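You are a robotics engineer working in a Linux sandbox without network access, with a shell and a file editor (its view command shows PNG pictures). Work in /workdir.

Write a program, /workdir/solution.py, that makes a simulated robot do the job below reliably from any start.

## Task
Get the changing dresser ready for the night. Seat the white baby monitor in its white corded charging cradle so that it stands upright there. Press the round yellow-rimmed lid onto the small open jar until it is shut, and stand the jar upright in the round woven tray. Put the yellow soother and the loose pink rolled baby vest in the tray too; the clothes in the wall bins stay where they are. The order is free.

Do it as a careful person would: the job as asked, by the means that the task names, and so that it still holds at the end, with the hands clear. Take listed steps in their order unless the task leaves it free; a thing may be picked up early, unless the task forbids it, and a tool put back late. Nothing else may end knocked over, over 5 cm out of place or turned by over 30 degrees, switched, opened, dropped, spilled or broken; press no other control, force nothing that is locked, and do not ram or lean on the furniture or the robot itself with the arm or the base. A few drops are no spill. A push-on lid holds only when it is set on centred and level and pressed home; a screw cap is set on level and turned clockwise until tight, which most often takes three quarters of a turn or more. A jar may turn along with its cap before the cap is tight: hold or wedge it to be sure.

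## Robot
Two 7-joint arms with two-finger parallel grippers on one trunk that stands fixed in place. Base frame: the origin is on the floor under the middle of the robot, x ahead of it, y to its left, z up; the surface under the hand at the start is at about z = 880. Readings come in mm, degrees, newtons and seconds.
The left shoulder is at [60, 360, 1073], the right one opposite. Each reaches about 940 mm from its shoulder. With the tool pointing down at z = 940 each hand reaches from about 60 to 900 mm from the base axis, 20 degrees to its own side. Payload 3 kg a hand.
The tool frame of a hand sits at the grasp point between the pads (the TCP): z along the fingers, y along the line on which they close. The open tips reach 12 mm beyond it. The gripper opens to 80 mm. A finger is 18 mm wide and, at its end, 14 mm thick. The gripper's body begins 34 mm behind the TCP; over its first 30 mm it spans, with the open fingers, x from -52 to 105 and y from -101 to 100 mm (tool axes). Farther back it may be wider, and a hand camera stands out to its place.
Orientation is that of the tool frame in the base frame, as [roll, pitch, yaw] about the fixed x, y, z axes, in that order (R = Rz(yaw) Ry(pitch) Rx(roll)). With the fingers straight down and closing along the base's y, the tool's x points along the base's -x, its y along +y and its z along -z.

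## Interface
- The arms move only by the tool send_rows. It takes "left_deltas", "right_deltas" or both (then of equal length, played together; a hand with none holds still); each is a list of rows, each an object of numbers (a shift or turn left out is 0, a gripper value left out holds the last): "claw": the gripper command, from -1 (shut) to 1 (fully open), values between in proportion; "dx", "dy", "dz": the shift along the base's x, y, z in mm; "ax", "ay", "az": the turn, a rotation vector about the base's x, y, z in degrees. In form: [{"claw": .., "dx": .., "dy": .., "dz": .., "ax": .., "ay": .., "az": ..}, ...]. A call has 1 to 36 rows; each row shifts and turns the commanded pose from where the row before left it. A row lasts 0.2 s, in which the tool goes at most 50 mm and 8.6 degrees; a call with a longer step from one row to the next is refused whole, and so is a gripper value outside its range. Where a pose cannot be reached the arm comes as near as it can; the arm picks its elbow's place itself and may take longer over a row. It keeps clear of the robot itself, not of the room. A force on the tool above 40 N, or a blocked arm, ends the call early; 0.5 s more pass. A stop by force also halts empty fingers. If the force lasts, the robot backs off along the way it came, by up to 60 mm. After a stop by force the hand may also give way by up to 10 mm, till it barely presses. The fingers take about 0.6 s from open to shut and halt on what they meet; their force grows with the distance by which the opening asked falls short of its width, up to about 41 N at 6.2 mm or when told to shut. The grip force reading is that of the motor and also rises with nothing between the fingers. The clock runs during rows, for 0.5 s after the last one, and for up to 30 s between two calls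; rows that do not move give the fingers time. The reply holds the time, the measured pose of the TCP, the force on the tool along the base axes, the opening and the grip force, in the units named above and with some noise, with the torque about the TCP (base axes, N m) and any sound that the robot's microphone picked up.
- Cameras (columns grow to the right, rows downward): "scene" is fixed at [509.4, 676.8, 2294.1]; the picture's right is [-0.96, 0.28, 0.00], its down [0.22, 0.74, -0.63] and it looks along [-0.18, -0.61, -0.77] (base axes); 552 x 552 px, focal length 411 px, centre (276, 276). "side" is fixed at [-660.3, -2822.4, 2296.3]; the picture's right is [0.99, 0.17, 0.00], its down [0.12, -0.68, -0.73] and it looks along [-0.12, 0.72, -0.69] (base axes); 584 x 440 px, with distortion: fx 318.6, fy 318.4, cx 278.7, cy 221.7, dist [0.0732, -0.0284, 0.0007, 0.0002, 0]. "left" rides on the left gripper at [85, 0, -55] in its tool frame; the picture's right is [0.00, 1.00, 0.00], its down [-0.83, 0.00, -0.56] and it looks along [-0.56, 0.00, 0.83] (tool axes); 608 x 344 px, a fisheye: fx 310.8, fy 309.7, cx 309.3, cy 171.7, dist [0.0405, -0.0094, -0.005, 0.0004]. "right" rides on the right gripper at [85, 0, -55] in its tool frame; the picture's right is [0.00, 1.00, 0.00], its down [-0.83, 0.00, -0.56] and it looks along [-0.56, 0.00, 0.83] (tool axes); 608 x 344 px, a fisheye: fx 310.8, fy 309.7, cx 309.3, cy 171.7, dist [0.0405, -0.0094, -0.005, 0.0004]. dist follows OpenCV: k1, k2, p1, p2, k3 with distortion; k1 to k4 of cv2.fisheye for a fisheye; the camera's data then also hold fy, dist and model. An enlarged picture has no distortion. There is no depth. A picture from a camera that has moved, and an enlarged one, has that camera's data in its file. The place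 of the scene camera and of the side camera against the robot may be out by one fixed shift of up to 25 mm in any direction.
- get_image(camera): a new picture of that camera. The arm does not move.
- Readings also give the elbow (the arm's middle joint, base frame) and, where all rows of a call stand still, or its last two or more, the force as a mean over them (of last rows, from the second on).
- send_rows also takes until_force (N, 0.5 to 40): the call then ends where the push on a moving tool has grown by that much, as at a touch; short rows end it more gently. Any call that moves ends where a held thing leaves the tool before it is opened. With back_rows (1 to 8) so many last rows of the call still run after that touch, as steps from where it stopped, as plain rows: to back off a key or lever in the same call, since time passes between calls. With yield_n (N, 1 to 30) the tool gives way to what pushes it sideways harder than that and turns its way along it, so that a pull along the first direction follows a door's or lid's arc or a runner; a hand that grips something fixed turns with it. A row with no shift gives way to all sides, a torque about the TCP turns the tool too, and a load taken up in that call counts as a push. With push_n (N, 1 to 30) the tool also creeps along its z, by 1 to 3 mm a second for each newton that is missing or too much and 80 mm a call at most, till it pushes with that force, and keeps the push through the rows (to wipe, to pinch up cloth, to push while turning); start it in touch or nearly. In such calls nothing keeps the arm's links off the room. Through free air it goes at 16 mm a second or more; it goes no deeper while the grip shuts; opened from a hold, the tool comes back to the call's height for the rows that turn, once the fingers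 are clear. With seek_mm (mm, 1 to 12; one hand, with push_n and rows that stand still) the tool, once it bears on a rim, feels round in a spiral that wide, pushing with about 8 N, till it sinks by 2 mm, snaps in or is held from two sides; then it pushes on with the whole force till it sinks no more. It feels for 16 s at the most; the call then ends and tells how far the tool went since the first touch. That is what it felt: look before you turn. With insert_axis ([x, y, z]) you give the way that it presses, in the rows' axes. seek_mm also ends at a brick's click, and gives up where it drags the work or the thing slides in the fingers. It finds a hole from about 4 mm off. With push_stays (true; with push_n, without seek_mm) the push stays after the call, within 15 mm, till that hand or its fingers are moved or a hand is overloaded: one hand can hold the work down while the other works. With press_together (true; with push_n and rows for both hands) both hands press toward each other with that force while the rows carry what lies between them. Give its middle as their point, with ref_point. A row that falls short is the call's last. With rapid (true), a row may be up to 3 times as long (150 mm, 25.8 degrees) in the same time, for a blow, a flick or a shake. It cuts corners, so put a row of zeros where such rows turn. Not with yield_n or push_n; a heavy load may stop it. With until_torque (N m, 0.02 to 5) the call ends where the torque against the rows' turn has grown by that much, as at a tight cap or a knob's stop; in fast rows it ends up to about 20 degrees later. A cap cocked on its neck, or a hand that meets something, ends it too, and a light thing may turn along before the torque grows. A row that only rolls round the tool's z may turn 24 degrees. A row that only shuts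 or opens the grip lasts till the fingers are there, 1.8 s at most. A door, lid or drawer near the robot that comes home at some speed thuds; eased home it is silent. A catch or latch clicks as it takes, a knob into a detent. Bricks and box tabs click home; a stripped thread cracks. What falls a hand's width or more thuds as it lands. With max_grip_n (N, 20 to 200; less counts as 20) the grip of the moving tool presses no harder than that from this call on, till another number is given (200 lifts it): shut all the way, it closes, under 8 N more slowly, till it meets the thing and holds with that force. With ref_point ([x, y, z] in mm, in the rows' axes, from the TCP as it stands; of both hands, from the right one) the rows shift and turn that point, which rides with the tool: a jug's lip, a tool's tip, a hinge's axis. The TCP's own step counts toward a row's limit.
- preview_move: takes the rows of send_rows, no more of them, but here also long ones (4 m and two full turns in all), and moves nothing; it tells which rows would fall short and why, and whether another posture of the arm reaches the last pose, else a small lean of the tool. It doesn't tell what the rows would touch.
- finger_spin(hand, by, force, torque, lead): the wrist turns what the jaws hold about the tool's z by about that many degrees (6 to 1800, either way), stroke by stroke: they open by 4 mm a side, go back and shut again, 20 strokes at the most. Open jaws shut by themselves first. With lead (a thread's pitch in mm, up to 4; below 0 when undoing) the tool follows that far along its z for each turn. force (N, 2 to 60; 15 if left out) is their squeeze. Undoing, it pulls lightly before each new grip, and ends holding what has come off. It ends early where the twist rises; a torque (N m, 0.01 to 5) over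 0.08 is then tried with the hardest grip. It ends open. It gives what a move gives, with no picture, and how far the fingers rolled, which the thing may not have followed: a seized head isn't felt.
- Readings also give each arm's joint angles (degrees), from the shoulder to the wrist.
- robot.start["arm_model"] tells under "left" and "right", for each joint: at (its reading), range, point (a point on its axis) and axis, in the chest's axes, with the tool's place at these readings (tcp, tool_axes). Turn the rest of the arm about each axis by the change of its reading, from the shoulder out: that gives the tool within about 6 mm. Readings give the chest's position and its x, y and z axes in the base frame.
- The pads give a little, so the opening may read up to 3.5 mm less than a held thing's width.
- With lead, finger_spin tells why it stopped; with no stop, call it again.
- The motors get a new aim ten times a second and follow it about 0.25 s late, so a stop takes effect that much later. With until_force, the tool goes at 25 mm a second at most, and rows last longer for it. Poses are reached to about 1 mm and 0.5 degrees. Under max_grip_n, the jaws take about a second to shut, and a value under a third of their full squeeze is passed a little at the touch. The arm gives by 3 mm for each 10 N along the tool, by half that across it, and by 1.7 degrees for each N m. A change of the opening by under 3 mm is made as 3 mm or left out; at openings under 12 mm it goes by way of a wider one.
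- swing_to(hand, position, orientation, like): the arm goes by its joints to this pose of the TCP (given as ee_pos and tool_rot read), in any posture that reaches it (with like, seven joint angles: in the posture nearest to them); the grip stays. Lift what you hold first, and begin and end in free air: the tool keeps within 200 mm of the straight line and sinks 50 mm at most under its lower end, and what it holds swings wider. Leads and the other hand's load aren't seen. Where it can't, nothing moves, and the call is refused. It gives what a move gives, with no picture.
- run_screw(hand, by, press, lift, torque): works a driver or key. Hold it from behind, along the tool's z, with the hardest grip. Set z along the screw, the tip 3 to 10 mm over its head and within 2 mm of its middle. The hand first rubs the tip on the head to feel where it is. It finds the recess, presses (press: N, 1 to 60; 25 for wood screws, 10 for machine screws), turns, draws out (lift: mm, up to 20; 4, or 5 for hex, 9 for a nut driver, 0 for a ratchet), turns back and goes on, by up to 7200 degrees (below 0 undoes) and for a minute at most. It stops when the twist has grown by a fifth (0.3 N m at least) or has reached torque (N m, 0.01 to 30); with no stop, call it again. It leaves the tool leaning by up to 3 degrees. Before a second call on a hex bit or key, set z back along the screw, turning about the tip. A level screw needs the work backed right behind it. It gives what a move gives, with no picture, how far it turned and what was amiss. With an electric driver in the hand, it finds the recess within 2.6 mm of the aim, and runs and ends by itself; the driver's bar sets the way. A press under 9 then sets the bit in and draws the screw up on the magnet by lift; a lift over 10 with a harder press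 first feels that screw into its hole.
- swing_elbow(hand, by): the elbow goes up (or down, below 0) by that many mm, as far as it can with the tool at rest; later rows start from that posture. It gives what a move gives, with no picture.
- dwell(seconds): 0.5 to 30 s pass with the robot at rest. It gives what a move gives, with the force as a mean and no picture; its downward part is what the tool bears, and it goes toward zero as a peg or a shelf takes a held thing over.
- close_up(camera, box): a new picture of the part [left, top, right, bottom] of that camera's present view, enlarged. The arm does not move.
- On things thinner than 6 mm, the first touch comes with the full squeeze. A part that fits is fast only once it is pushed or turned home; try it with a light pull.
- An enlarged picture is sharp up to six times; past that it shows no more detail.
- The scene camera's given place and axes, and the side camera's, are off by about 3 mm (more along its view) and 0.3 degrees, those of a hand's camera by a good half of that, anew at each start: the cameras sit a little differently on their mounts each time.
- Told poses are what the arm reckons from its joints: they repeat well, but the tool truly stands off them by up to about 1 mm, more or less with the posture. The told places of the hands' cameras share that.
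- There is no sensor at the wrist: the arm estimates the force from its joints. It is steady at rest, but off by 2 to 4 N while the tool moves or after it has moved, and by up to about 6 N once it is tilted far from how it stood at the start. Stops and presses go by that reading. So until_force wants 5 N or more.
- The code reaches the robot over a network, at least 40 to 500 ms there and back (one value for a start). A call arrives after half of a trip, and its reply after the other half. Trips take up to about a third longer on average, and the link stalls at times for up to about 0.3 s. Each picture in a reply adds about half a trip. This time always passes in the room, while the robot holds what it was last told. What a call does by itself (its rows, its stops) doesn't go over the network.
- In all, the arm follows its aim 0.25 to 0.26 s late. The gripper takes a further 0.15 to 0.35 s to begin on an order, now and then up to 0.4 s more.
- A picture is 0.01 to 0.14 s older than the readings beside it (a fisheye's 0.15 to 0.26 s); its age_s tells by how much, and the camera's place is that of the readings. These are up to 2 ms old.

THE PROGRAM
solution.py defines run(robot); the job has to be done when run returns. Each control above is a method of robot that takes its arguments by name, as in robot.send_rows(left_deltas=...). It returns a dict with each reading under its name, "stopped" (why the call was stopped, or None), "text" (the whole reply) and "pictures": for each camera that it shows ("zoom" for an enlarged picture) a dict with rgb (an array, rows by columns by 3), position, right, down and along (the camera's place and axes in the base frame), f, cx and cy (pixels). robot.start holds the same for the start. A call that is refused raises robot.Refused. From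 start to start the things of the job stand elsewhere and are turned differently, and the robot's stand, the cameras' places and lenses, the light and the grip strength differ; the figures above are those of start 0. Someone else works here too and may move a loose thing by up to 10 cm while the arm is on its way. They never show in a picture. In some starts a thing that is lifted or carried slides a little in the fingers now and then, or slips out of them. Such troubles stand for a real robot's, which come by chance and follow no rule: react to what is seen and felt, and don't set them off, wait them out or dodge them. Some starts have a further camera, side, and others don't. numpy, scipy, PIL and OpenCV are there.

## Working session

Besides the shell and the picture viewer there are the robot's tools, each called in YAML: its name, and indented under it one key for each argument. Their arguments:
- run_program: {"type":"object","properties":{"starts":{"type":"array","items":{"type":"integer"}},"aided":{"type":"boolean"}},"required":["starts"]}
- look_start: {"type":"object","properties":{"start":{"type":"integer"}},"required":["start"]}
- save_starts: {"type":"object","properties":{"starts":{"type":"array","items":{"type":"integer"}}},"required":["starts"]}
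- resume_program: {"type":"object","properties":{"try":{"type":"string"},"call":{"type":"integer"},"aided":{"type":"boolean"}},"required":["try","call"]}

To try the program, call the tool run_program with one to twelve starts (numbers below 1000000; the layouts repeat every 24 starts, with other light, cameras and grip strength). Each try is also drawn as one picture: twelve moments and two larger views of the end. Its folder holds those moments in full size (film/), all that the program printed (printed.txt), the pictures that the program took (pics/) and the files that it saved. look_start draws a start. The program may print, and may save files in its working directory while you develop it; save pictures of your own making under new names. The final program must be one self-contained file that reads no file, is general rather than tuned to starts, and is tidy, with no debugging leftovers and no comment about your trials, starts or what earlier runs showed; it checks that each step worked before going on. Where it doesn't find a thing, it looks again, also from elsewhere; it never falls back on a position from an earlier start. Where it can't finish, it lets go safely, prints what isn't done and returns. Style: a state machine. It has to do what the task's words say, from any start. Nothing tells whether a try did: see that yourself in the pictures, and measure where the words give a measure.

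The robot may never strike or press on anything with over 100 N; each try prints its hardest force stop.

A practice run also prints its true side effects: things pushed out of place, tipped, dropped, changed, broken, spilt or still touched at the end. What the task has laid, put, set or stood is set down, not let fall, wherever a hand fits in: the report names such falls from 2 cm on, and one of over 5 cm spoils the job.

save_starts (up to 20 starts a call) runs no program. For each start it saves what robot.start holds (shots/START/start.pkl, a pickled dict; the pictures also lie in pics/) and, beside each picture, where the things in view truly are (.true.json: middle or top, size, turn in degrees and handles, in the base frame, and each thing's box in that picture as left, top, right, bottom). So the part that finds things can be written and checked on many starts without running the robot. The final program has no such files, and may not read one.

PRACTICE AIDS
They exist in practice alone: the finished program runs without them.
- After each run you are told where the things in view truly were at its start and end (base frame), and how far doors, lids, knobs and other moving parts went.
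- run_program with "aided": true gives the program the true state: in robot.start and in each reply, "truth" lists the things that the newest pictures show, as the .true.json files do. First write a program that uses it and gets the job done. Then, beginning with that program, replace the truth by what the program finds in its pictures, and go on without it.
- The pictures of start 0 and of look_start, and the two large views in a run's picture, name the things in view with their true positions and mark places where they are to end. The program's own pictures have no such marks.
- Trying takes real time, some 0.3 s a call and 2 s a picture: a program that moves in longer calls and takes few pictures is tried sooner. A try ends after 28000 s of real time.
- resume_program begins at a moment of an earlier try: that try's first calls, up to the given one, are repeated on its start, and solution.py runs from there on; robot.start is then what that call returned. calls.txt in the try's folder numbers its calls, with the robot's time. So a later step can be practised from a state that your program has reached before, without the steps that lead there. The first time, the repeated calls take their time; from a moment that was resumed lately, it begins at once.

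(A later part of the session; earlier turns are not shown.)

```bash
cd /workdir; ls; ls tools src runs; wc -l src/*.py; cat tools/build.sh; cat tools/dev.py
```

```text
core.py
pics
runs
shots
solution.py
src
start0
tools
view
runs:
003_start0
004_start0
005_start2
006_start2
007_start0
007_start1
007_start3
007_start4
007_start5
007_start6

src:
a_head.py
b_things.py
c_vision.py
d_body.py
e_scene.py
f_hand.py
g_plan.py
h_job.py

tools:
base.py
build.sh
cam.py
colmap.py
dev.py
ds.py
ed.py
es.py
ev.py
fake.py
ikcheck.py
list.py
m2.py
mont.py
rp.py
show.py
t1.py
t2.py
t3.py
t4.py
t5.py
t6.py
tv.py
tv2.py
tv3.py
tv4.py
tv5.py
tv6.py
  127 src/a_head.py
  134 src/b_things.py
  252 src/c_vision.py
   87 src/d_body.py
  174 src/e_scene.py
  143 src/f_hand.py
  191 src/g_plan.py
  312 src/h_job.py
 1420 total
#!/bin/bash
cd /workdir; cat src/[a-y]_*.py > core.py
if [ "$1" = final ]; then cp core.py solution.py; elif [ -n "$1" ]; then cat core.py "$@" > solution.py; fi


# ---- development logging
import pickle, time, traceback
np.set_printoptions(suppress=True, linewidth=200)
LOG = []
TRUTH = {}
NAMES = {"monitor": "baby monitor", "cradle": "monitor cradle", "jar": "clay mask jar", "shut jar": "clay mask jar", "lid": "lid",
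         "soother": "soother", "vest": "rolled baby vest", "tray": "seagrass tray"}
def _f(a, d=1): return "[" + " ".join(f"{x:.{d}f}" for x in np.ravel(a)) + "]"
class Tap:
    def __init__(s, r):
        s._r = r; s.start = r.start; s.Refused = r.Refused; s.n = 0; s.truth = r.start.get("truth", []); s.pic = None
    def __getattr__(s, k):
        f = getattr(s._r, k)
        def call(**kw):
            s.n += 1
            try: r = f(**kw)
            except s.Refused as e:
                print(f"  #{s.n} {k} REFUSED {e}"); raise
            if k == "get_image": s.truth = r.get("truth", []); s.pic = r["pictures"]
            elif k == "preview_move":
                if "fall short" in r["text"]: print(f"  #{s.n} preview:", r["text"][:300])
            elif "t" in r:
                h = kw.get("hand") or ("left" if "left_deltas" in kw else "right")
                st = stance_of(frame(r[h + "_ee_pos"], *r[h + "_tool_rot"][::-1]))
                heard = [l for l in r["text"].splitlines() if "heard" in l or "first touch" in l]
                print(f"  #{s.n} t{r['t']:.0f} {k[:9]} {h[0]} n{len(kw.get(h + '_deltas', []))} uf{kw.get('until_force', '-')} {_f(st)} w{r[h + '_gripper_width']} g{r[h + '_finger_force']} F{_f(r[h + '_force'], 0)} J{_f(r[h + '_joint angles'], 0)}",
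                      (r["stopped"] or "")[:140].replace("the force on the tool changed by as much as was asked", "TOUCH").split(";")[0], *heard)
            return r
        return call
_fit = fit
FITS = []
def fit(picture, kind, pose, blind, *a, **k):
    s = _fit(picture, kind, pose, blind, *a, **k); FITS.append((kind, s)); return s
class Dev(Job):
    def look(self, hand, data=None):
        before = copy.deepcopy(self.scene); load = hand.load; wood = hand.wood; FITS.clear()
        super().look(hand, data)
        sc = self.scene; out = ""
        T = {t["name"]: t for t in self.robot.truth if t.get("centre", [0, 0, 2000])[2] < 1130}
        for n in sc.names:
            fs = [s for k, s in FITS if k is KINDS[n]]
            held = hand.load is not None and hand.load.name == n
            if not fs and not (n in sc.lost): continue
            out += f" | {'*' * held}{n[:6]}"
            if fs: s = max(fs, key=lambda s: s.score); out += f" s{s.score:.2f}v{s.seen:.1f}"
            if n in sc.lost and not held: out += " LOST"; continue
            if n not in before.poses or np.linalg.norm(sc.middle(n) - before.middle(n)) > 8 and not held: out += f" @{_f(sc.middle(n), 0)}y{heading(sc.poses[n]):.0f}"
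            if sc.poses[n][2, 2] < 0.995: out += f" tilt{angle_between(sc.poses[n][:3, 2], UP):.0f}"
            if NAMES[n] in T:
                t = T[NAMES[n]]; c = apply(sc.poses[n], (KINDS[n].points.min(0) + KINDS[n].points.max(0)) / 2)
                out += f" e{_f((c - t['centre'])[:3 if held else 2])}" + (f"T{t['tilt']}" if t.get("tilt", 0) else "")
            if held: out += f" in{_f(hand.load.pose[:3, 3])}"
        print(f"  #{self.robot.n} look {hand.side[0]}{out}")
        LOG.append(dict(n=self.robot.n, side=hand.side, scene=before, after=copy.deepcopy(sc), load=load, load_after=hand.load, wood=wood, reading={k: v for k, v in hand.reading.items() if k.startswith(hand.side)},
                        error=hand.camera_error, truth=self.robot.truth, data={k: v for k, v in (data or self.robot.pic[hand.side]).items() if k != "rgb"}))
def _wrap(name):
    def state(self):
        print(name.upper()); t = time.process_time(); r = getattr(Job, name)(self); m = self.move
        if name == "choose" and r is State.APPROACH:
            print(f"  MOVE {m.name} {m.hand.side} cost {m.cost:.1f} w{m.grip.width} {_f(m.pick, 0)} -> {_f(m.place, 0)} {'STAGE' * int(m.goal.spots[0][2] == TABLE)} cpu{time.process_time() - t:.1f}")
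        return r
    setattr(Dev, name, state)
for _s in State:
    if _s is not State.DONE: _wrap(_s.name.lower())
def _plain(x):
    if isinstance(x, Scene): return dict(x.__dict__)
    if isinstance(x, tuple): return tuple(x)
    return x
def run(robot):
    job = Dev(Tap(robot))
    try: job.run()
    except Exception: print(traceback.format_exc())
    print("camera errors", [None if h.camera_error is None else _f(h.camera_error) for h in job.hands], "tries", dict(job.tries))
    pickle.dump([{k: _plain(v) for k, v in e.items()} for e in LOG], open("log.pkl", "wb"))
```

```bash
cd /workdir; cat src/a_head.py src/b_things.py
```

```text
"""Get the changing dresser ready for the night.

The hand cameras find the things by colour and fit their known shapes to the pictures.  A planner
picks the hand, the grip and the way that keep clear of everything, and a state machine works
through the jobs, looking again before and after every step.  Units: mm, degrees, newtons.
"""
import copy
import itertools
from collections import Counter, namedtuple
from enum import Enum, auto
from functools import cached_property

import cv2
import numpy as np
from numpy.lib.stride_tricks import sliding_window_view
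from scipy.spatial.transform import Rotation

TABLE = 880.0
HANDS = ("left", "right")
UP = np.array([0.0, 0.0, 1.0])


# ---------------------------------------------------------------------------------- geometry

def frame(position=(0, 0, 0), yaw=0.0, pitch=0.0, roll=0.0):
    pose = np.eye(4)
    pose[:3, :3] = Rotation.from_euler("xyz", [roll, pitch, yaw], degrees=True).as_matrix()
    pose[:3, 3] = position
    return pose


def apply(pose, points):
    """Points of a frame (or of a stack of frames) in the parent's axes."""
    points = np.asarray(points, float)
    shift = pose[..., :3, 3] if points.ndim == 1 else pose[..., None, :3, 3]
    return points @ np.swapaxes(pose[..., :3, :3], -1, -2) + shift


def inverse(pose):
    return np.linalg.inv(pose)


def shifted(pose, by):
    return frame(by) @ pose


def turned(pose, rotation, about):
    """The pose turned by a rotation vector about a point."""
    turn = np.eye(4)
    turn[:3, :3] = Rotation.from_rotvec(rotation, degrees=True).as_matrix()
    turn[:3, 3] = about - turn[:3, :3] @ about
    return turn @ pose


def angle_between(a, b):
    return np.degrees(np.arccos(np.clip(a @ b / np.linalg.norm(a) / np.linalg.norm(b), -1, 1)))


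def heading(pose):
    """Yaw of a frame whose y axis is about level."""
    return np.degrees(np.arctan2(-pose[..., 0, 1], pose[..., 1, 1]))


def wrapped(angle):
    return (angle + 180) % 360 - 180


def lathe(profile, x=0.0, y=0.0, sides=48):
    """Vertices of a body of revolution from its (radius, height) pairs."""
    around = np.linspace(0, 2 * np.pi, sides, endpoint=False)
    return np.array([(x + r * np.cos(a), y + r * np.sin(a), z) for r, z in profile for a in around])


def block(low, high, radius=0.0):
    """Vertices of a box with rounded edges."""
    low, high = np.array(low, float), np.array(high, float)
    ways = np.array([w for w in itertools.product((0, 1, 2), repeat=3) if max(w) == 2], float)
    ways /= np.linalg.norm(ways, axis=1, keepdims=True)
    corners = np.array(list(itertools.product((-1, 1), repeat=3)))[:, None]
    points = (low + high) / 2 + corners * ((high - low) / 2 - radius + radius * ways)
    return np.unique(points.reshape(-1, 3).round(3), axis=0)


def shell(low, high, spacing):
    """Points spread over the faces of a box."""
    axes = [np.linspace(a, b, int(np.ceil(abs(b - a) / spacing)) + 1) for a, b in zip(low, high)]
    grid = np.array(list(itertools.product(*axes)))
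    return grid[((grid == low) | (grid == high)).any(axis=1)]



def tool_pose(stance):
    """Tool poses from stances (x, y, z, yaw, tilt): with tilt the fingers swing forward from down."""
    stance = np.asarray(stance, float)
    yaw, tilt = np.radians(stance[..., 3]), np.radians(stance[..., 4])
    ahead = np.stack([np.cos(yaw), np.sin(yaw), 0 * yaw], axis=-1)
    cos, sin = np.cos(tilt)[..., None], np.sin(tilt)[..., None]
    pose = np.zeros(stance.shape[:-1] + (4, 4))
    pose[..., :3, 0] = -cos * ahead - sin * UP
    pose[..., :3, 1] = np.cross(UP, ahead)
    pose[..., :3, 2] = sin * ahead - cos * UP
    pose[..., :3, 3] = stance[..., :3]
    pose[..., 3, 3] = 1
    return pose


def stance_of(pose, near_yaw=0.0):
    tilt = np.degrees(np.arctan2(-pose[2, 0], -pose[2, 2]))
    return np.r_[pose[:3, 3], near_yaw + wrapped(heading(pose) - near_yaw), tilt]


def raised(stance, by):
    return stance + np.array([0, 0, by, 0, 0])


def sampled(stances, step, turn):
    """Stances along a chain of straight legs, at most `step` mm and `turn` degrees apart."""
    legs = []
    for start, end in zip(stances, stances[1:]):
        count = max(np.linalg.norm((end - start)[:3]) / step, np.linalg.norm((end - start)[3:]) / turn, 1)
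        legs.append(np.linspace(start, end, int(np.ceil(count)) + 1)[1:])
    return legs


def backed(stance, by):
    """The stance drawn back along the fingers."""
    return stance - by * tool_pose(stance)[..., :3, 2] @ np.eye(3, 5)

# ------------------------------------------------------------------------- the things and the room

# A convex piece of a thing as a camera sees it; a patch has a colour but no outline to fit.
# It shows only where the direction to the camera, times `facing`, is more than `least`.
Part = namedtuple("Part", "points colour patch facing least", defaults=(False, UP, -2.0))
# A box to keep `pad` away from; `rounded` makes it a cylinder and `wall` a hollow one.
Solid = namedtuple("Solid", "low high pad rounded wall", defaults=(False, 0.0))
# A way to hold a thing, in its own frame: grasp point, width, and the hand's yaws and tilts.
Grip = namedtuple("Grip", "point width yaws tilts cost", defaults=(0.0,))
# Ways a thing comes to rest, as (pitch, roll, step of the yaws that look different).
Rest = namedtuple("Rest", "pitch roll step")

ANY_YAW = tuple(range(0, 360, 15))
TRAY_FLOOR = 6.0
TRAY_INNER = 135.0
SEAT = np.array([6.0, 0.0, 28.0])
LID_HOME = 43.0


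class Kind:
    """What a thing looks like, what room it takes and how it is held.  Its origin is under it."""

    def __init__(self, parts, solids, rests, grips=(), squeeze=30, rough=1.2, upright=False):
        self.parts, self.solids, self.rests = parts, solids, rests
        self.grips, self.squeeze, self.rough = grips, squeeze, rough
        self.upright = upright
        self.points = np.vstack([part.points for part in parts])
        body = parts[0].points
        self.middle = (body.min(axis=0) + body.max(axis=0)) / 2
        self.round = rests[0].step == 360

    def resting(self, rest, x, y, yaw, floor):
        """The pose with the thing's middle over (x, y) and its lowest point on the floor."""
        pose = frame(yaw=yaw) @ frame(pitch=rest.pitch, roll=rest.roll)
        middle = apply(pose, self.middle)
        return shifted(pose, (x - middle[0], y - middle[1], floor - self.lowest(pose)))

    @cached_property
    def skin(self):
        """Points spread over the thing, to tell what it would touch."""
        points = []
        for solid in self.solids:
            (x, y, _), radius = np.add(solid.low, solid.high) / 2, (solid.high[0] - solid.low[0]) / 2
            rings = [(radius, z) for z in np.linspace(solid.low[2], solid.high[2], 3)]
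            points.append(lathe(rings, x, y, 12) if solid.rounded else shell(solid.low, solid.high, 24))
        return np.vstack(points)

    def parts_shown(self, pose, camera):
        local = apply(inverse(pose), camera)
        sights = [local - part.points.mean(axis=0) for part in self.parts]
        return [part for part, sight in zip(self.parts, sights)
                if sight @ part.facing > part.least * np.linalg.norm(sight)]

    def lowest(self, pose):
        return apply(pose, self.points)[:, 2].min()


def cylinder(radius, bottom, top, pad, x=0.0, y=0.0, wall=0.0):
    return Solid((x - radius, y - radius, bottom), (x + radius, y + radius, top), pad, True, wall)


def lid_parts(z):
    return [Part(lathe([(35.3, z), (35.3, z + 7.5), (33.5, z + 9.5)]), "yellow"),
            Part(lathe([(25.3, z + 8.0)]), "label", least=0.25)]


JAR_BODY = Part(lathe([(28.5, 0), (31.0, 3), (31.0, 44), (31.6, 45), (31.6, 49)]), "pale")
JAR_GRIPS = [Grip((0, 0, 30), 62, ANY_YAW, (0, 15, -15)), Grip((0, 0, 26), 62, (0, 180), (35, -55), 1.0)]
KINDS = {
    "cradle": Kind(
        [Part(block((-50, -60, 4), (50, 60, 28), 7), "pale"),
         Part(block((36, -39, 24), (50, 39, 60), 4), "pale"),
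         Part(block((-51, -12, 11), (-50, 12, 19)), "green", True, (-1, 0, 0), 0.2)],
        [Solid((-50, -60, 0), (50, 60, 28), 4), Solid((36, -39, 28), (50, 39, 60), 3)],
        [Rest(0, 0, 20)]),
    "tray": Kind(
        [Part(lathe([(150, 0), (151, 24), (149, 48)]), "wicker")],
        [cylinder(153, 0, 48, 4, wall=153 - TRAY_INNER)],
        [Rest(0, 0, 360)], rough=4),
    "jar": Kind(
        [JAR_BODY, Part(lathe([(14, 42)], sides=12), "green", True, least=0.5)],
        [cylinder(32, 0, 49, 6)],
        [Rest(0, 0, 360)],
        JAR_GRIPS, upright=True),
    "lid": Kind(
        lid_parts(0),
        [cylinder(36, 0, 10, 4)],
        [Rest(0, 0, 360)],
        [Grip((0, 0, 13.3), 71, ANY_YAW, (0,))], squeeze=35, upright=True),
    "shut jar": Kind(
        [JAR_BODY] + lid_parts(LID_HOME),
        [cylinder(32, 0, 43, 6), cylinder(36, 43, 53, 6)],
        [Rest(0, 0, 360)],
        JAR_GRIPS, upright=True),
    "monitor": Kind(
        [Part(block((-17, -33, 0), (17, 33, 112), 10), "pale"),
         Part(lathe([(4.7, 112), (4.7, 142)], y=-19.5, sides=12), "blue", least=-0.1)],
        [Solid((-17, -33, 0), (17, 33, 106), 10), cylinder(5, 106, 142, 10, y=-19.5)],
        [Rest(0, 0, 30), Rest(90, 0, 30), Rest(-90, 0, 30), Rest(0, 90, 30), Rest(0, -90, 30)],
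        [Grip((0, 8, 96), 34, (-90,), (30, 22, 40)), Grip((0, 8, 96), 34, (90,), (-30, -22, -40), 0.8),
         Grip((0, 0, 97), 66, (0,), (45,), 2.0), Grip((0, 0, 97), 66, (180,), (45,), 2.0)],
        squeeze=35, upright=True),
    "soother": Kind(
        [Part(block((-18, -25, 0), (18, 25, 3.6), 1.5), "yellow"),
         Part(lathe([(4.5, 4), (4.5, 16)], sides=12), "teat", True, least=0),
         Part(lathe([(4.5, 15), (7.5, 19), (8, 23), (7, 27), (3.5, 31)], sides=12), "teat", True, least=0)],
        [Solid((-18, -25, 0), (18, 25, 4), 4), cylinder(8.5, 4, 31, 5)],
        [Rest(0, 0, 30)],
        [Grip((0, 0, 21), 16, ANY_YAW, (0, 15, 30, -15))], squeeze=20),
    "vest": Kind(
        [Part(block((-34, -24, 0), (34, 24, 45), 17), "pink")],
        [Solid((-33, -23, 0), (33, 23, 45), 4)],
        [Rest(0, 0, 30)],
        [Grip((0, 0, 24), 48, (0, 180), (0, 15, 30, -15))], squeeze=20, rough=2.5),
}

TRAY_WALL = [apply(frame(yaw=yaw), block((TRAY_INNER, -30, 0), (151, 30, 48))) for yaw in range(0, 360, 22)]

# The furniture in the cradle's frame: x to the wall, y to the left, z up from the dresser's top.
TOP_LOW, TOP_HIGH = np.array([-420.0, -790.0]), np.array([135.0, 145.0])
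FURNITURE = [
    Solid((140, -2000, -880), (400, 2000, 1600), 15),       # wall
    Solid((125, 45, 70), (140, 135, 168), 8),               # socket
    Solid((95, 62, 0), (140, 118, 148), 8),                 # plug and cord
    Solid((-3, -960, 260), (140, -28, 410), 15),            # wall bins
    Solid((-20, 5, 405), (140, 40, 485), 15),               # shelf bracket
    Solid((-65, -1180, 480), (140, 115, 800), 20),          # shelf with its toys
    Solid((-220, -1300, 800), (140, 300, 1600), 20),        # wall cupboards
    Solid((-380, -1200, 0), (-130, -795, 60), 15),          # nappies and wipes
    Solid((-130, -1200, 0), (140, -880, 160), 15),          # wipes warmer
    Solid((-360, 520, 50), (140, 1500, 1100), 20),          # hanging clothes
]
```

```bash
cd /workdir; cat src/c_vision.py
```

```text
# ------------------------------------------------------------------------------------ vision

WOOD = np.array([0.23, -0.41])     # log(red / green) and log(blue / green) of the dresser's top
SEED_COLOURS = ("pale", "blue", "green", "yellow", "pink", "wicker")
Sighting = namedtuple("Sighting", "pose fill edge seen score")
# Masks of a picture: what is covered, and where a pale thing wouldn't stand out either.
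Blind = namedtuple("Blind", "covered murky")


def ramp(value, low, high):
    return np.clip((value - low) / (high - low), 0, 1)


class Picture:
    """One picture of a hand camera: its lens and how far each pixel has each colour."""

    def __init__(self, data, wood):
        self.rgb = np.asarray(data["rgb"])
        self.position = np.asarray(data["position"], float)
        self.axes = np.array([data["right"], data["down"], data["along"]], float)
        self.focal = np.array([data["f"], data.get("fy", data["f"])], float)
        self.centre = np.array([data["cx"], data["cy"]], float)
        self.fisheye = np.r_[np.asarray(data["dist"])[::-1], 1.0] if data.get("model") == "fisheye" else None
        self.size = np.array(self.rgb.shape[1::-1])
        self.wood = wood

    def project(self, points):
        local = (np.asarray(points, float) - self.position) @ self.axes.T
        if self.fisheye is None:
            return self.centre + self.focal * local[..., :2] / np.maximum(local[..., 2:], 1.0)
        off = np.linalg.norm(local[..., :2], axis=-1, keepdims=True) + 1e-9
        angle = np.minimum(np.arctan2(off, local[..., 2:]), 1.6)
        return self.centre + self.focal * local[..., :2] / off * angle * np.polyval(self.fisheye, angle ** 2)

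    def on_level(self, pixel, z):
        """The point at height z that a pixel shows, or None above the horizon."""
        flat = (np.asarray(pixel, float) - self.centre) / self.focal
        if self.fisheye is None:
            ray = np.r_[flat, 1.0] @ self.axes
        else:
            angle = bent = np.linalg.norm(flat) + 1e-9
            for _ in range(8):
                angle = bent / np.polyval(self.fisheye, angle ** 2)
            ray = np.r_[flat / bent * np.sin(angle), np.cos(angle)] @ self.axes
        reach = (z - self.position[2]) / min(ray[2], -1e-9)
        return self.position + ray * reach if ray[2] < -0.1 and reach > 0 else None

    def pixels_per_mm(self, point):
        return self.focal[0] / np.linalg.norm(point - self.position)

    def shows_well(self, kind, pose):
        """False from too close by, and at so low an angle that glare washes the colours out."""
        distance = np.linalg.norm(apply(pose, kind.middle) - self.position)
        return 0.65 * np.ptp(kind.points[:, 1]) < distance < max(3 * (self.position[2] - TABLE), 200)

    def contains(self, pixels, margin=0):
        return ((pixels >= margin) & (pixels <= self.size - 1 - margin)).all(axis=-1)

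    @cached_property
    def smooth(self):
        return cv2.GaussianBlur(self.rgb.astype(np.float32), (0, 0), 0.8) + 4

    @cached_property
    def shades(self):
        """Hue and, with less weight, brightness: what changes at an edge."""
        bright = self.smooth.mean(axis=2, keepdims=True)
        return np.dstack([self.smooth[..., [0, 2]] / bright, 0.35 * np.log(bright)])

    @cached_property
    def colours(self):
        """Shares from 0 to 1, judged against the wood so that light and colour cast drop out."""
        smooth = self.smooth
        chroma = np.log(smooth[..., [0, 2]] / smooth[..., [1]])
        sample = chroma[::4, ::4].reshape(-1, 2)
        for radius in (0.12, 0.08, 0.06):
            near = sample[np.linalg.norm(sample - self.wood, axis=1) < radius]
            if len(near) > 0.15 * len(sample):
                self.wood = np.clip(np.median(near, axis=0), WOOD - 0.08, WOOD + 0.08)
        red, blue = np.moveaxis(chroma - self.wood.astype(np.float32), -1, 0)
        cool, rosy = 0.88 * blue - 0.47 * red, 0.47 * blue + 0.88 * red
        pink = ramp(rosy, 0.06, 0.14) * ramp(cool, -0.25, -0.1)
        green = ramp(-rosy, 0.07, 0.17) * ramp(-red, 0.12, 0.22)
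        yellow = ramp(0.12 * np.minimum(cool + 0.25, 0) - rosy, 0.05, 0.13) * ramp(cool, 0.08, -0.04) * (1 - green)
        pale = np.maximum(ramp(cool, 0.05, 0.17) * (1 - pink), green)
        wicker = ramp(-cool, 0.06, 0.2) * ramp(rosy, -0.2, -0.1)
        dark = ramp(smooth[..., 0] / np.median(smooth[::4, ::4, 0]), 0.75, 0.4) * (1 - wicker)
        return {"pink": pink, "dark": dark, "green": green, "yellow": yellow, "pale": pale,
                "label": np.minimum(1 - yellow, ramp(np.maximum(cool, -2 * red), 0.05, 0.2)),
                "blue": ramp(cool, 0.38, 0.48),
                "teat": ramp(rosy, -0.28, -0.16),
                "wicker": cv2.morphologyEx(wicker, cv2.MORPH_CLOSE, np.ones((5, 5), np.uint8))}

    def outline(self, points):
        """Points along the silhouette of a convex body, a few pixels apart."""
        rays = points - self.position
        sight = rays.mean(axis=0) / np.linalg.norm(rays.mean(axis=0))
        across = np.cross(sight, self.axes[1])
        across /= np.linalg.norm(across)
        plane = rays @ np.array([across, np.cross(sight, across)]).T / np.maximum(rays @ sight, 1.0)[:, None]
        hull = cv2.convexHull((1000 * plane).astype(np.float32), returnPoints=False).ravel()
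        hull = np.r_[hull, hull[0]]
        run = np.r_[0, np.cumsum(np.linalg.norm(np.diff(plane[hull], axis=0), axis=1))]
        steps = np.linspace(0, run[-1], int(np.clip(run[-1] * self.focal[0] / 3, 16, 140)), endpoint=False)
        return np.column_stack([np.interp(steps, run, points[hull, i]) for i in range(3)])

    def paint(self, canvas, points, value=1):
        """Fill the silhouette of a convex body on a canvas of the picture's size."""
        if ((points - self.position) @ self.axes[2]).max() > 0:
            pixels = np.clip(self.project(self.outline(points)), -5000, 5000)
            cv2.fillPoly(canvas, [np.round(pixels * 8).astype(np.int32)], value, shift=3)

    def mask_of(self, bodies, grow=0):
        canvas = np.zeros(self.rgb.shape[:2], np.uint8)
        for points in bodies:
            self.paint(canvas, points)
        return cv2.dilate(canvas, np.ones((2 * grow + 1, 2 * grow + 1), np.uint8))


def sample(image, pixels):
    pixels = pixels.astype(np.float32)
    return cv2.remap(image, pixels[..., 0], pixels[..., 1], cv2.INTER_LINEAR, borderMode=cv2.BORDER_REPLICATE)


def either_side(profiles, window):
    """Means of the samples just before and just after each place along the profiles."""
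    means = sliding_window_view(profiles, window, axis=1).mean(axis=-1)
    return means[:, :-window - 1], means[:, window + 1:]


def inside_polygon(pixels, polygon):
    sides = np.roll(polygon, -1, axis=0) - polygon
    offset = pixels[:, None] - polygon
    cross = sides[:, 0] * offset[..., 1] - sides[:, 1] * offset[..., 0]
    return (cross > 0).all(axis=1) | (cross < 0).all(axis=1)


def find_edges(picture, kind, pose, blind, reach):
    """Search across the expected outline, `reach` mm each way, for where the colour ends.

    Returns the visible outline points, their normals and the pixel offsets (NaN without an edge).
    """
    parts = kind.parts_shown(pose, picture.position)
    outlines = [picture.outline(apply(pose, part.points)) for part in parts]
    polygons = [picture.project(points) for points in outlines]
    scale = picture.pixels_per_mm(apply(pose, kind.middle))
    window = int(np.clip(1.25 * kind.rough * scale, 2, 5 * kind.rough))
    span = int(np.clip(reach * scale, 2, 45))
    steps = np.arange(-span - window, span + window + 1)
    found = [(np.zeros((0, 3)), np.zeros((0, 2)), np.zeros(0))]
    for index, (part, points, pixels) in enumerate(zip(parts, outlines, polygons)):
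        if part.patch:
            continue
        hidden = blind.murky if part.colour == "pale" else blind.covered
        tangents = np.roll(pixels, -1, axis=0) - np.roll(pixels, 1, axis=0)
        normals = tangents[:, ::-1] * (1, -1) / (np.linalg.norm(tangents, axis=1, keepdims=True) + 1e-9)
        normals *= np.sign(np.sum(normals * (pixels - pixels.mean(axis=0))))
        keep = picture.contains(pixels, window + 1) & (sample(hidden, (pixels + window * normals)[None])[0] == 0)
        for other, polygon in enumerate(polygons):
            if other > index or (other < index and parts[other].colour == part.colour):
                keep &= ~inside_polygon(pixels + normals, polygon)
        if not keep.any():
            continue
        points, pixels, normals = points[keep], pixels[keep], normals[keep]
        line = pixels[:, None] + steps[:, None] * normals[:, None]
        inside, outside = either_side(sample(picture.colours[part.colour], line), window)
        shades = sample(picture.shades, line)
        contrast = np.linalg.norm(np.subtract(*either_side(shades, window)), axis=2)
        drop = np.maximum(inside - outside, (part.colour != "wicker") * 0.9 * inside * contrast / (contrast + 0.1))
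        blocked = (sample(hidden, line) > 0) | ~picture.contains(line)
        drop[sliding_window_view(blocked, 2 * window + 1, axis=1).any(axis=2)] = 0
        places = steps[window:-window]
        rows, best = np.arange(len(points)), np.argmax(drop - 0.3 * np.abs(places) / span, axis=1)
        view = shades[rows[:, None], best[:, None] + np.arange(2 * window + 1)]
        view -= view[:, -1:]
        level = (view * view[:, :1]).sum(axis=2) / ((view[:, :1] ** 2).sum(axis=2) + 1e-6)
        offsets = places[best] - window - 0.5 + np.clip(level, 0, 1).sum(axis=1)
        found.append((points, normals, np.where(drop[rows, best] > 0.35, offsets, np.nan)))
    return tuple(np.concatenate(column) for column in zip(*found))


def freedoms_on_table(kind, pose):
    """Ways a pose may change, as rows of (shift, turn), each scaled by how far it is likely to."""
    ways = [(30, 0, 0, 0, 0, 0), (0, 30, 0, 0, 0, 0)]
    if not (kind.round and abs(pose[2, 2]) > 0.99):
        ways.append((0, 0, 0, 0, 0, 20))
    return np.array(ways, float)


def fit(picture, kind, pose, blind, freedoms=None):
    """Move a pose within its freedoms till the thing's outline lies on the picture's edges."""
    freedoms = freedoms_on_table(kind, pose) if freedoms is None else freedoms
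    total = np.zeros(len(freedoms))
    for reach in kind.rough * np.array([12, 8, 6, 4, 2.5, 1.7, 1.7]):
        points, normals, offsets = find_edges(picture, kind, pose, blind, reach)
        hit = ~np.isnan(offsets)
        if hit.sum() < 6:
            break
        points, normals, offsets = points[hit], normals[hit], offsets[hit]
        middle = apply(pose, kind.middle)
        speeds = freedoms[:, None, :3] + np.cross(np.radians(freedoms[:, None, 3:]), points - middle)
        slopes = ((picture.project(points + 1e-3 * speeds) - picture.project(points)) * normals).sum(axis=2).T / 1e-3
        spread, step = max(0.35 * reach * picture.pixels_per_mm(middle), 0.8), np.zeros(len(freedoms))
        for _ in range(3):
            weights = 1 / (1 + ((offsets - slopes @ step) / spread) ** 2) ** 2 / (3 * spread) ** 2
            step = np.linalg.solve(slopes.T @ (weights[:, None] * slopes) + np.eye(len(freedoms)),
                                   slopes.T @ (weights * offsets) - total)
        total += step
        change = step @ freedoms
        pose = shifted(turned(pose, change[3:], middle), change[:3])
    return judge(picture, kind, pose, blind)


def judge(picture, kind, pose, blind):
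    """How well a pose explains the picture: colours inside, edges around, and the share in view."""
    labels, parts = np.zeros_like(blind.covered), kind.parts_shown(pose, picture.position)
    for index, part in enumerate(parts):
        picture.paint(labels, apply(pose, part.points), index + 1)
    left, top, width, height = cv2.boundingRect(labels)
    box = np.s_[top:top + height, left:left + width]
    shares = []
    for index, part in enumerate(parts):
        hidden = blind.murky if part.colour == "pale" else blind.covered
        shares.append(picture.colours[part.colour][box][(labels[box] == index + 1) & (hidden[box] == 0)])
    shown = sum(map(len, shares))
    if shown < 20:
        return Sighting(pose, 0.0, 0.0, 0.0, 0.0)
    fill = np.concatenate(shares).mean()
    marks = [share.mean() for share in shares[1:] if len(share) > 3]
    offsets = find_edges(picture, kind, pose, blind, 2.5 * kind.rough)[2]
    slack = max(1.2, kind.rough * picture.pixels_per_mm(apply(pose, kind.middle)))
    edge = np.nan_to_num(1 / (1 + (offsets / slack) ** 4)).sum() / (len(offsets) + 2)
    whole = cv2.contourArea(cv2.convexHull(picture.project(apply(pose, kind.points)).astype(np.float32)))
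    score = fill ** 2 * (0.3 + 0.7 * edge) * (0.5 + 0.5 * min(marks + [0.6]) / 0.6)
    return Sighting(pose, fill, edge, min(1.0, shown / max(whole, 1.0)), score)


def blobs(picture, part, region):
    """Middles of the patches of a part's colour that are large enough to be it, largest first."""
    mask = ((picture.colours[part.colour] > 0.8) & region).astype(np.uint8)
    if part.patch:
        mask = cv2.morphologyEx(mask, cv2.MORPH_CLOSE, np.ones((5, 5), np.uint8))
    mask = cv2.morphologyEx(mask, cv2.MORPH_OPEN, np.ones((3, 3), np.uint8))
    contours = cv2.findContours(mask, cv2.RETR_EXTERNAL, cv2.CHAIN_APPROX_SIMPLE)[0]
    face = np.prod(np.sort(np.ptp(part.points, axis=0))[1:])
    for contour in sorted(contours, key=cv2.contourArea, reverse=True)[:6]:
        moments, area = cv2.moments(cv2.convexHull(contour)), cv2.contourArea(contour)
        if area > 8:
            pixel = np.array([moments["m10"], moments["m01"]]) / moments["m00"]
            point = picture.on_level(pixel, TABLE + part.points[:, 2].mean())
            if point is not None and area > 0.12 * face * picture.pixels_per_mm(point) ** 2:
                yield pixel
```

```bash
cd /workdir; cat src/d_body.py src/e_scene.py
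```

```text
# ------------------------------------------------------------------------------ the robot's body

def finger_boxes(opening):
    """Both fingers as boxes in the tool frame: the pads first, then what carries them."""
    boxes = [((-9, 0, -8), (9, 16, 12)), ((-11, 10, -34), (11, 27, -8))]
    return [(np.multiply(low, side) + shift, np.multiply(high, side) + shift)
            for low, high in boxes
            for side, shift in (((1, 1, 1), (0, opening / 2, 0)), ((1, -1, 1), (0, -opening / 2, 0)))]


MOST_TWIST = 75.0       # of the upper arm; past it the shoulder tends to wind up
HAND_BOXES = [((-20, -102, -65), (20, 102, -34)), ((-32, -102, -100), (32, 102, -65)),
              ((-52, -20, -82), (-30, 20, -43)), ((25, -13, -95), (80, 13, -68))]
CAMERA_CORNERS = [(x, y, z) for x, z in ((107, -72), (97, -52), (77, -62), (87, -83)) for y in (-13, 13)]
# Balls (x, y, z, radius) that cover the hand and the last link, in the tool frame.
HAND_BALLS = np.vstack(
    [np.c_[points, np.zeros(len(points))]
     for points in [shell(low, high, 26) for low, high in HAND_BOXES] + [np.array(CAMERA_CORNERS)]]
    + [[(0, 0, z, 47) for z in (-130, -170, -210, -245)], [(0, 55, -142, 36)]])


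def pads(opening):
    """The dark finger pads as a thing to fit, in the tool frame."""
    points = np.vstack([block((-9.5, 1, -4.2), (8.7, 9.4, 10)),
                        lathe([(10, 0.7)], -0.4, 2.9, 12)[:, (0, 2, 1)]]) + (0, opening / 2, 0)
    return Kind([Part(points * (1, side, 1), "dark") for side in (1, -1)], [], [Rest(0, 0, 30)], rough=0.5)


def hand_balls(opening):
    points = np.vstack([shell(low, high, 20) for low, high in finger_boxes(opening)])
    return np.vstack([np.c_[points, np.zeros(len(points))], HAND_BALLS])


class Arm:
    """Kinematics of one arm, for many postures at once."""

    def __init__(self, model, chest):
        self.rest = np.array(model["at"], float)
        self.low, self.high = np.array(model["range"], float).T
        self.points = apply(chest, model["point"])
        self.axes = np.array(model["axis"]) @ chest[:3, :3].T
        self.crosses = np.cross(np.eye(3), self.axes[:, None])
        self.tool = frame(model["tcp"])
        self.tool[:3, :3] = np.array(model["tool_axes"]).T
        self.tool = chest @ self.tool

    def forward(self, joints):
        """The joints' places and axes and the tool's pose."""
        pose, points, axes = np.tile(np.eye(4), (len(joints), 1, 1)), [], []
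        for angle, point, axis, cross in zip(np.radians(joints - self.rest).T, self.points, self.axes, self.crosses):
            points.append(apply(pose, point))
            axes.append(pose[:, :3, :3] @ axis)
            step = np.tile(np.eye(4), (len(joints), 1, 1))
            step[:, :3, :3] += np.sin(angle)[:, None, None] * cross + (1 - np.cos(angle))[:, None, None] * cross @ cross
            step[:, :3, 3] = point - step[:, :3, :3] @ point
            pose = pose @ step
        return np.stack(points, axis=1), np.stack(axes, axis=1), pose @ self.tool

    def follow(self, joints, start, ends, steps=8):
        """Joints after going straight from a stance to each of many, and whether each gets there."""
        joints = np.broadcast_to(joints, (len(ends), 7)).astype(float)
        for share in np.r_[np.repeat(np.linspace(0, 1, steps + 1)[1:], 2), 1, 1, 1]:
            goal = tool_pose(start + share * (ends - start))
            points, axes, tool = self.forward(joints)
            turn = Rotation.from_matrix(goal[:, :3, :3] @ tool[:, :3, :3].transpose(0, 2, 1)).as_rotvec()
            error = np.hstack([(goal - tool)[:, :3, 3] / 300, turn])
            jacobian = np.concatenate([np.cross(axes, tool[:, None, :3, 3] - points) / 300, axes], axis=2)
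            for _ in range(2):
                normal = jacobian.transpose(0, 2, 1) @ jacobian + 0.004 * np.eye(6)
                change = np.clip(np.degrees(jacobian @ np.linalg.solve(normal, error[..., None]))[..., 0], -25, 25)
                jacobian[(joints + change < self.low + 3) | (joints + change > self.high - 3)] = 0
            joints = np.clip(joints + change, self.low + 3, self.high - 3)
        return joints, np.linalg.norm(error, axis=1) < 0.006

    def balls(self, joints):
        """Balls that cover the forearm and the wrist."""
        points = self.forward(joints)[0]
        shares = np.linspace(0, 1, 6)[:, None]
        return points[:, None, 3] + shares * (points[:, None, 4] - points[:, None, 3]), np.full(6, 68.0)

    def strain(self, joints):
        """Grows as joints come near their ends, the wrist comes straight or the upper arm twists."""
        room = np.minimum(joints - self.low, self.high - joints)
        return ((ramp(room, 22, 0) ** 2).sum(axis=1) + 2 * ramp(joints[:, 5], 22, -5)
                + ramp(np.abs(joints[:, 2]), 35, MOST_TWIST))


# -------------------------------------------------------------------------- what stands where

SURE = 0.5      # least score of a sighting that counts


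def distance_to(solid, points):
    """Signed distance from points, given in the solid's frame."""
    low, high = np.array(solid.low, float), np.array(solid.high, float)
    offset, half = points - (low + high) / 2, (high - low) / 2
    gaps = np.abs(offset) - half
    if solid.rounded:
        radial = np.hypot(offset[..., 0], offset[..., 1]) - half[0]
        gaps = np.stack([np.maximum(radial, -radial - solid.wall) if solid.wall else radial, gaps[..., 2]], axis=-1)
    return np.linalg.norm(np.maximum(gaps, 0), axis=-1) + np.minimum(gaps.max(axis=-1), 0)


class Scene:
    """The poses of the things, kept up to date from the pictures."""

    def __init__(self):
        self.names = ["cradle", "tray", "monitor", "jar", "lid", "soother", "vest"]
        self.poses = {}
        self.lost = set(self.names)
        self.doubt = {}
        self.seen_at = {}
        self.pictures = 0

    @property
    def room(self):
        return self.poses.get("cradle")

    def middle(self, name):
        return apply(self.poses[name], KINDS[name].middle)

    def local(self, name, point):
        return apply(inverse(self.poses[name]), point)

    def on_top(self, point, margin=0.0):
        if self.room is None:
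            return 150 < point[0] < 1100 and -900 < point[1] < 600
        local = self.local("cradle", point)[:2]
        return bool(np.all(local > TOP_LOW + margin) and np.all(local < TOP_HIGH - margin))

    def floor_at(self, name, point):
        """The height of what would carry a thing at this place."""
        def near(other, radius):
            return other in self.poses and other != name and np.hypot(*self.local(other, point)[:2]) < radius

        if name == "lid" and near("jar", 32):
            return self.poses["jar"][2, 3] + 47
        if name != "cradle" and near("tray", TRAY_INNER):
            return TABLE + TRAY_FLOOR
        return TABLE + SEAT[2] * (name != "tray" and near("cradle", 50))

    def clearance(self, points, radii=0.0, without=()):
        """Room to spare, over the last axis of points, from the furniture and the things."""
        placed = [(self.poses[name], KINDS[name].solids) for name in self.poses if name not in without]
        if self.room is not None:
            placed.append((self.room, FURNITURE))
        spare = np.full(points.shape[:-2], 100.0)
        for pose, solids in placed:
            local = apply(inverse(pose), points)
            low, high = local.reshape(-1, 3).min(axis=0), local.reshape(-1, 3).max(axis=0)
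            for solid in solids:
                if np.all(low < np.add(solid.high, 130)) and np.all(high > np.subtract(solid.low, 130)):
                    spare = np.minimum(spare, (distance_to(solid, local) - radii).min(axis=-1) - solid.pad)
        return spare

    def observe(self, picture, covered, held=None):
        """Follow the things that should be in this picture and search it for those that are lost."""
        self.pictures += 1
        names = [name for name in self.names if name != held]
        for name in names:
            if name not in self.lost:
                self.track(picture, name, self.blind(picture, covered, name, held))
        for _ in range(2):
            found = [self.search(picture, name, self.blind(picture, covered, name, held))
                     for name in names if name in self.lost]
            if not any(found):
                break

    def blind(self, picture, covered, name, held):
        """What hides a thing in this picture, and which backdrops are as pale as the pale things."""
        covered, murky = covered.copy(), np.zeros_like(covered)
        if self.room is not None:
            murky = 1 - self.top_mask(picture)
        far = np.linalg.norm(self.middle(name) - picture.position) if name not in self.lost else np.inf
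        for other in set(self.poses) - self.lost - {name, held, "tray"}:
            kind = KINDS[other]
            mask = picture.mask_of([apply(self.poses[other], part.points) for part in kind.parts], grow=2)
            if np.linalg.norm(self.middle(other) - picture.position) < far:
                covered |= mask
            elif kind.parts[0].colour == "pale":
                murky |= mask
        if not {name, "tray"} & self.lost and name not in ("tray", held):
            pieces = apply(self.poses["tray"], TRAY_WALL)
            covered |= picture.mask_of(pieces[np.linalg.norm(pieces.mean(axis=1) - picture.position, axis=1) < far])
        return Blind(covered, murky | covered)

    def top_mask(self, picture):
        """The pixels that show the dresser's top, or something in front of it."""
        (x0, y0), (x1, y1) = TOP_LOW + 4, TOP_HIGH - 4
        corners = apply(self.room, [(x0, y0, 0), (x1, y0, 0), (x1, y1, 0), (x0, y1, 0)])
        rim = np.vstack([np.linspace(a, b, 60) for a, b in zip(corners, np.roll(corners, -1, axis=0))])
        mask = np.zeros(picture.rgb.shape[:2], np.uint8)
        return cv2.fillPoly(mask, [np.clip(picture.project(rim), -5000, 5000).round().astype(np.int32)], 1)

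    def track(self, picture, name, blind):
        kind, pose = KINDS[name], self.poses[name]
        expected = judge(picture, kind, pose, blind)
        if expected.seen < 0.2 or not picture.shows_well(kind, pose):
            return
        sighting = fit(picture, kind, pose, blind)
        if sighting.score > SURE and sighting.seen > 0.2:
            self.note(picture, name, sighting)
        elif name != "cradle" and (expected.seen > 0.6 or expected.fill < 0.3):
            self.lost.add(name)

    def search(self, picture, name, blind):
        """Try the thing on every patch of its colours, in every way that it can lie."""
        kind, guesses = KINDS[name], []
        floors = {TABLE, TABLE + TRAY_FLOOR, TABLE + SEAT[2]}
        if "jar" in self.poses:
            floors.add(self.floor_at(name, self.middle("jar")))
        for part in {part.colour: part for part in kind.parts[::-1] if part.colour in SEED_COLOURS}.values():
            centre = part.points.mean(axis=0)
            for pixel in blobs(picture, part, (blind.murky if part.colour == "pale" else blind.covered) == 0):
                tries = []
                for rest, floor in itertools.product(kind.rests, floors):
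                    for yaw in range(0, 360, rest.step):
                        pose = kind.resting(rest, 0, 0, yaw, floor)
                        point = picture.on_level(pixel, apply(pose, centre)[2])
                        if point is not None:
                            pose = shifted(pose, point - apply(pose, centre))
                            middle = apply(pose, kind.middle)
                            if self.on_top(middle, -10) and self.floor_at(name, middle) == floor:
                                tries.append(judge(picture, kind, pose, blind))
                guesses += sorted(tries, key=lambda s: s.score * s.seen, reverse=True)[:3]
        poses = [guess.pose for guess in sorted(guesses, key=lambda s: s.score * s.seen, reverse=True)[:8]]
        if name in self.poses:
            poses.append(self.poses[name])
        sightings = [fit(picture, kind, pose, blind) for pose in poses]
        sightings = [s for s in sightings if s.score > SURE and s.seen > 0.5 and picture.shows_well(kind, s.pose)]
        if sightings:
            self.note(picture, name, max(sightings, key=lambda s: s.score * np.sqrt(s.seen)))
        return bool(sightings)

    def note(self, picture, name, sighting):
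        """Take a sighting over, unless an earlier one from a better place says about the same."""
        middle = apply(sighting.pose, KINDS[name].middle)
        doubt = 0.008 * np.sum((middle - picture.position) ** 2) / (picture.position[2] - TABLE) / sighting.seen ** 1.5
        moved = name in self.lost or np.linalg.norm(middle - self.middle(name)) > 3 + 1.5 * doubt
        if moved or doubt < 1.4 * self.doubt[name]:
            self.poses[name], self.doubt[name] = sighting.pose, doubt
        self.lost.discard(name)
        self.seen_at[name] = self.pictures

    def put(self, name, pose, down):
        """Expect a thing that is let go at this pose to settle on what is under it."""
        kind, axis = KINDS[name], pose[:3, :3] @ down
        middle = apply(pose, kind.middle)
        pose = turned(pose, np.degrees(np.cross(axis, -UP)), middle)
        self.poses[name] = shifted(pose, (self.floor_at(name, middle) - kind.lowest(pose)) * UP)
        self.doubt[name] = 5.0
        self.lost.discard(name)

    def join(self):
        """From now on the jar and its lid are one thing."""
        self.names = [name for name in self.names if name not in ("jar", "lid")] + ["shut jar"]
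        self.poses["shut jar"], self.doubt["shut jar"] = self.poses.pop("jar"), 5.0
        self.poses.pop("lid")
        self.lost -= {"jar", "lid"}
```

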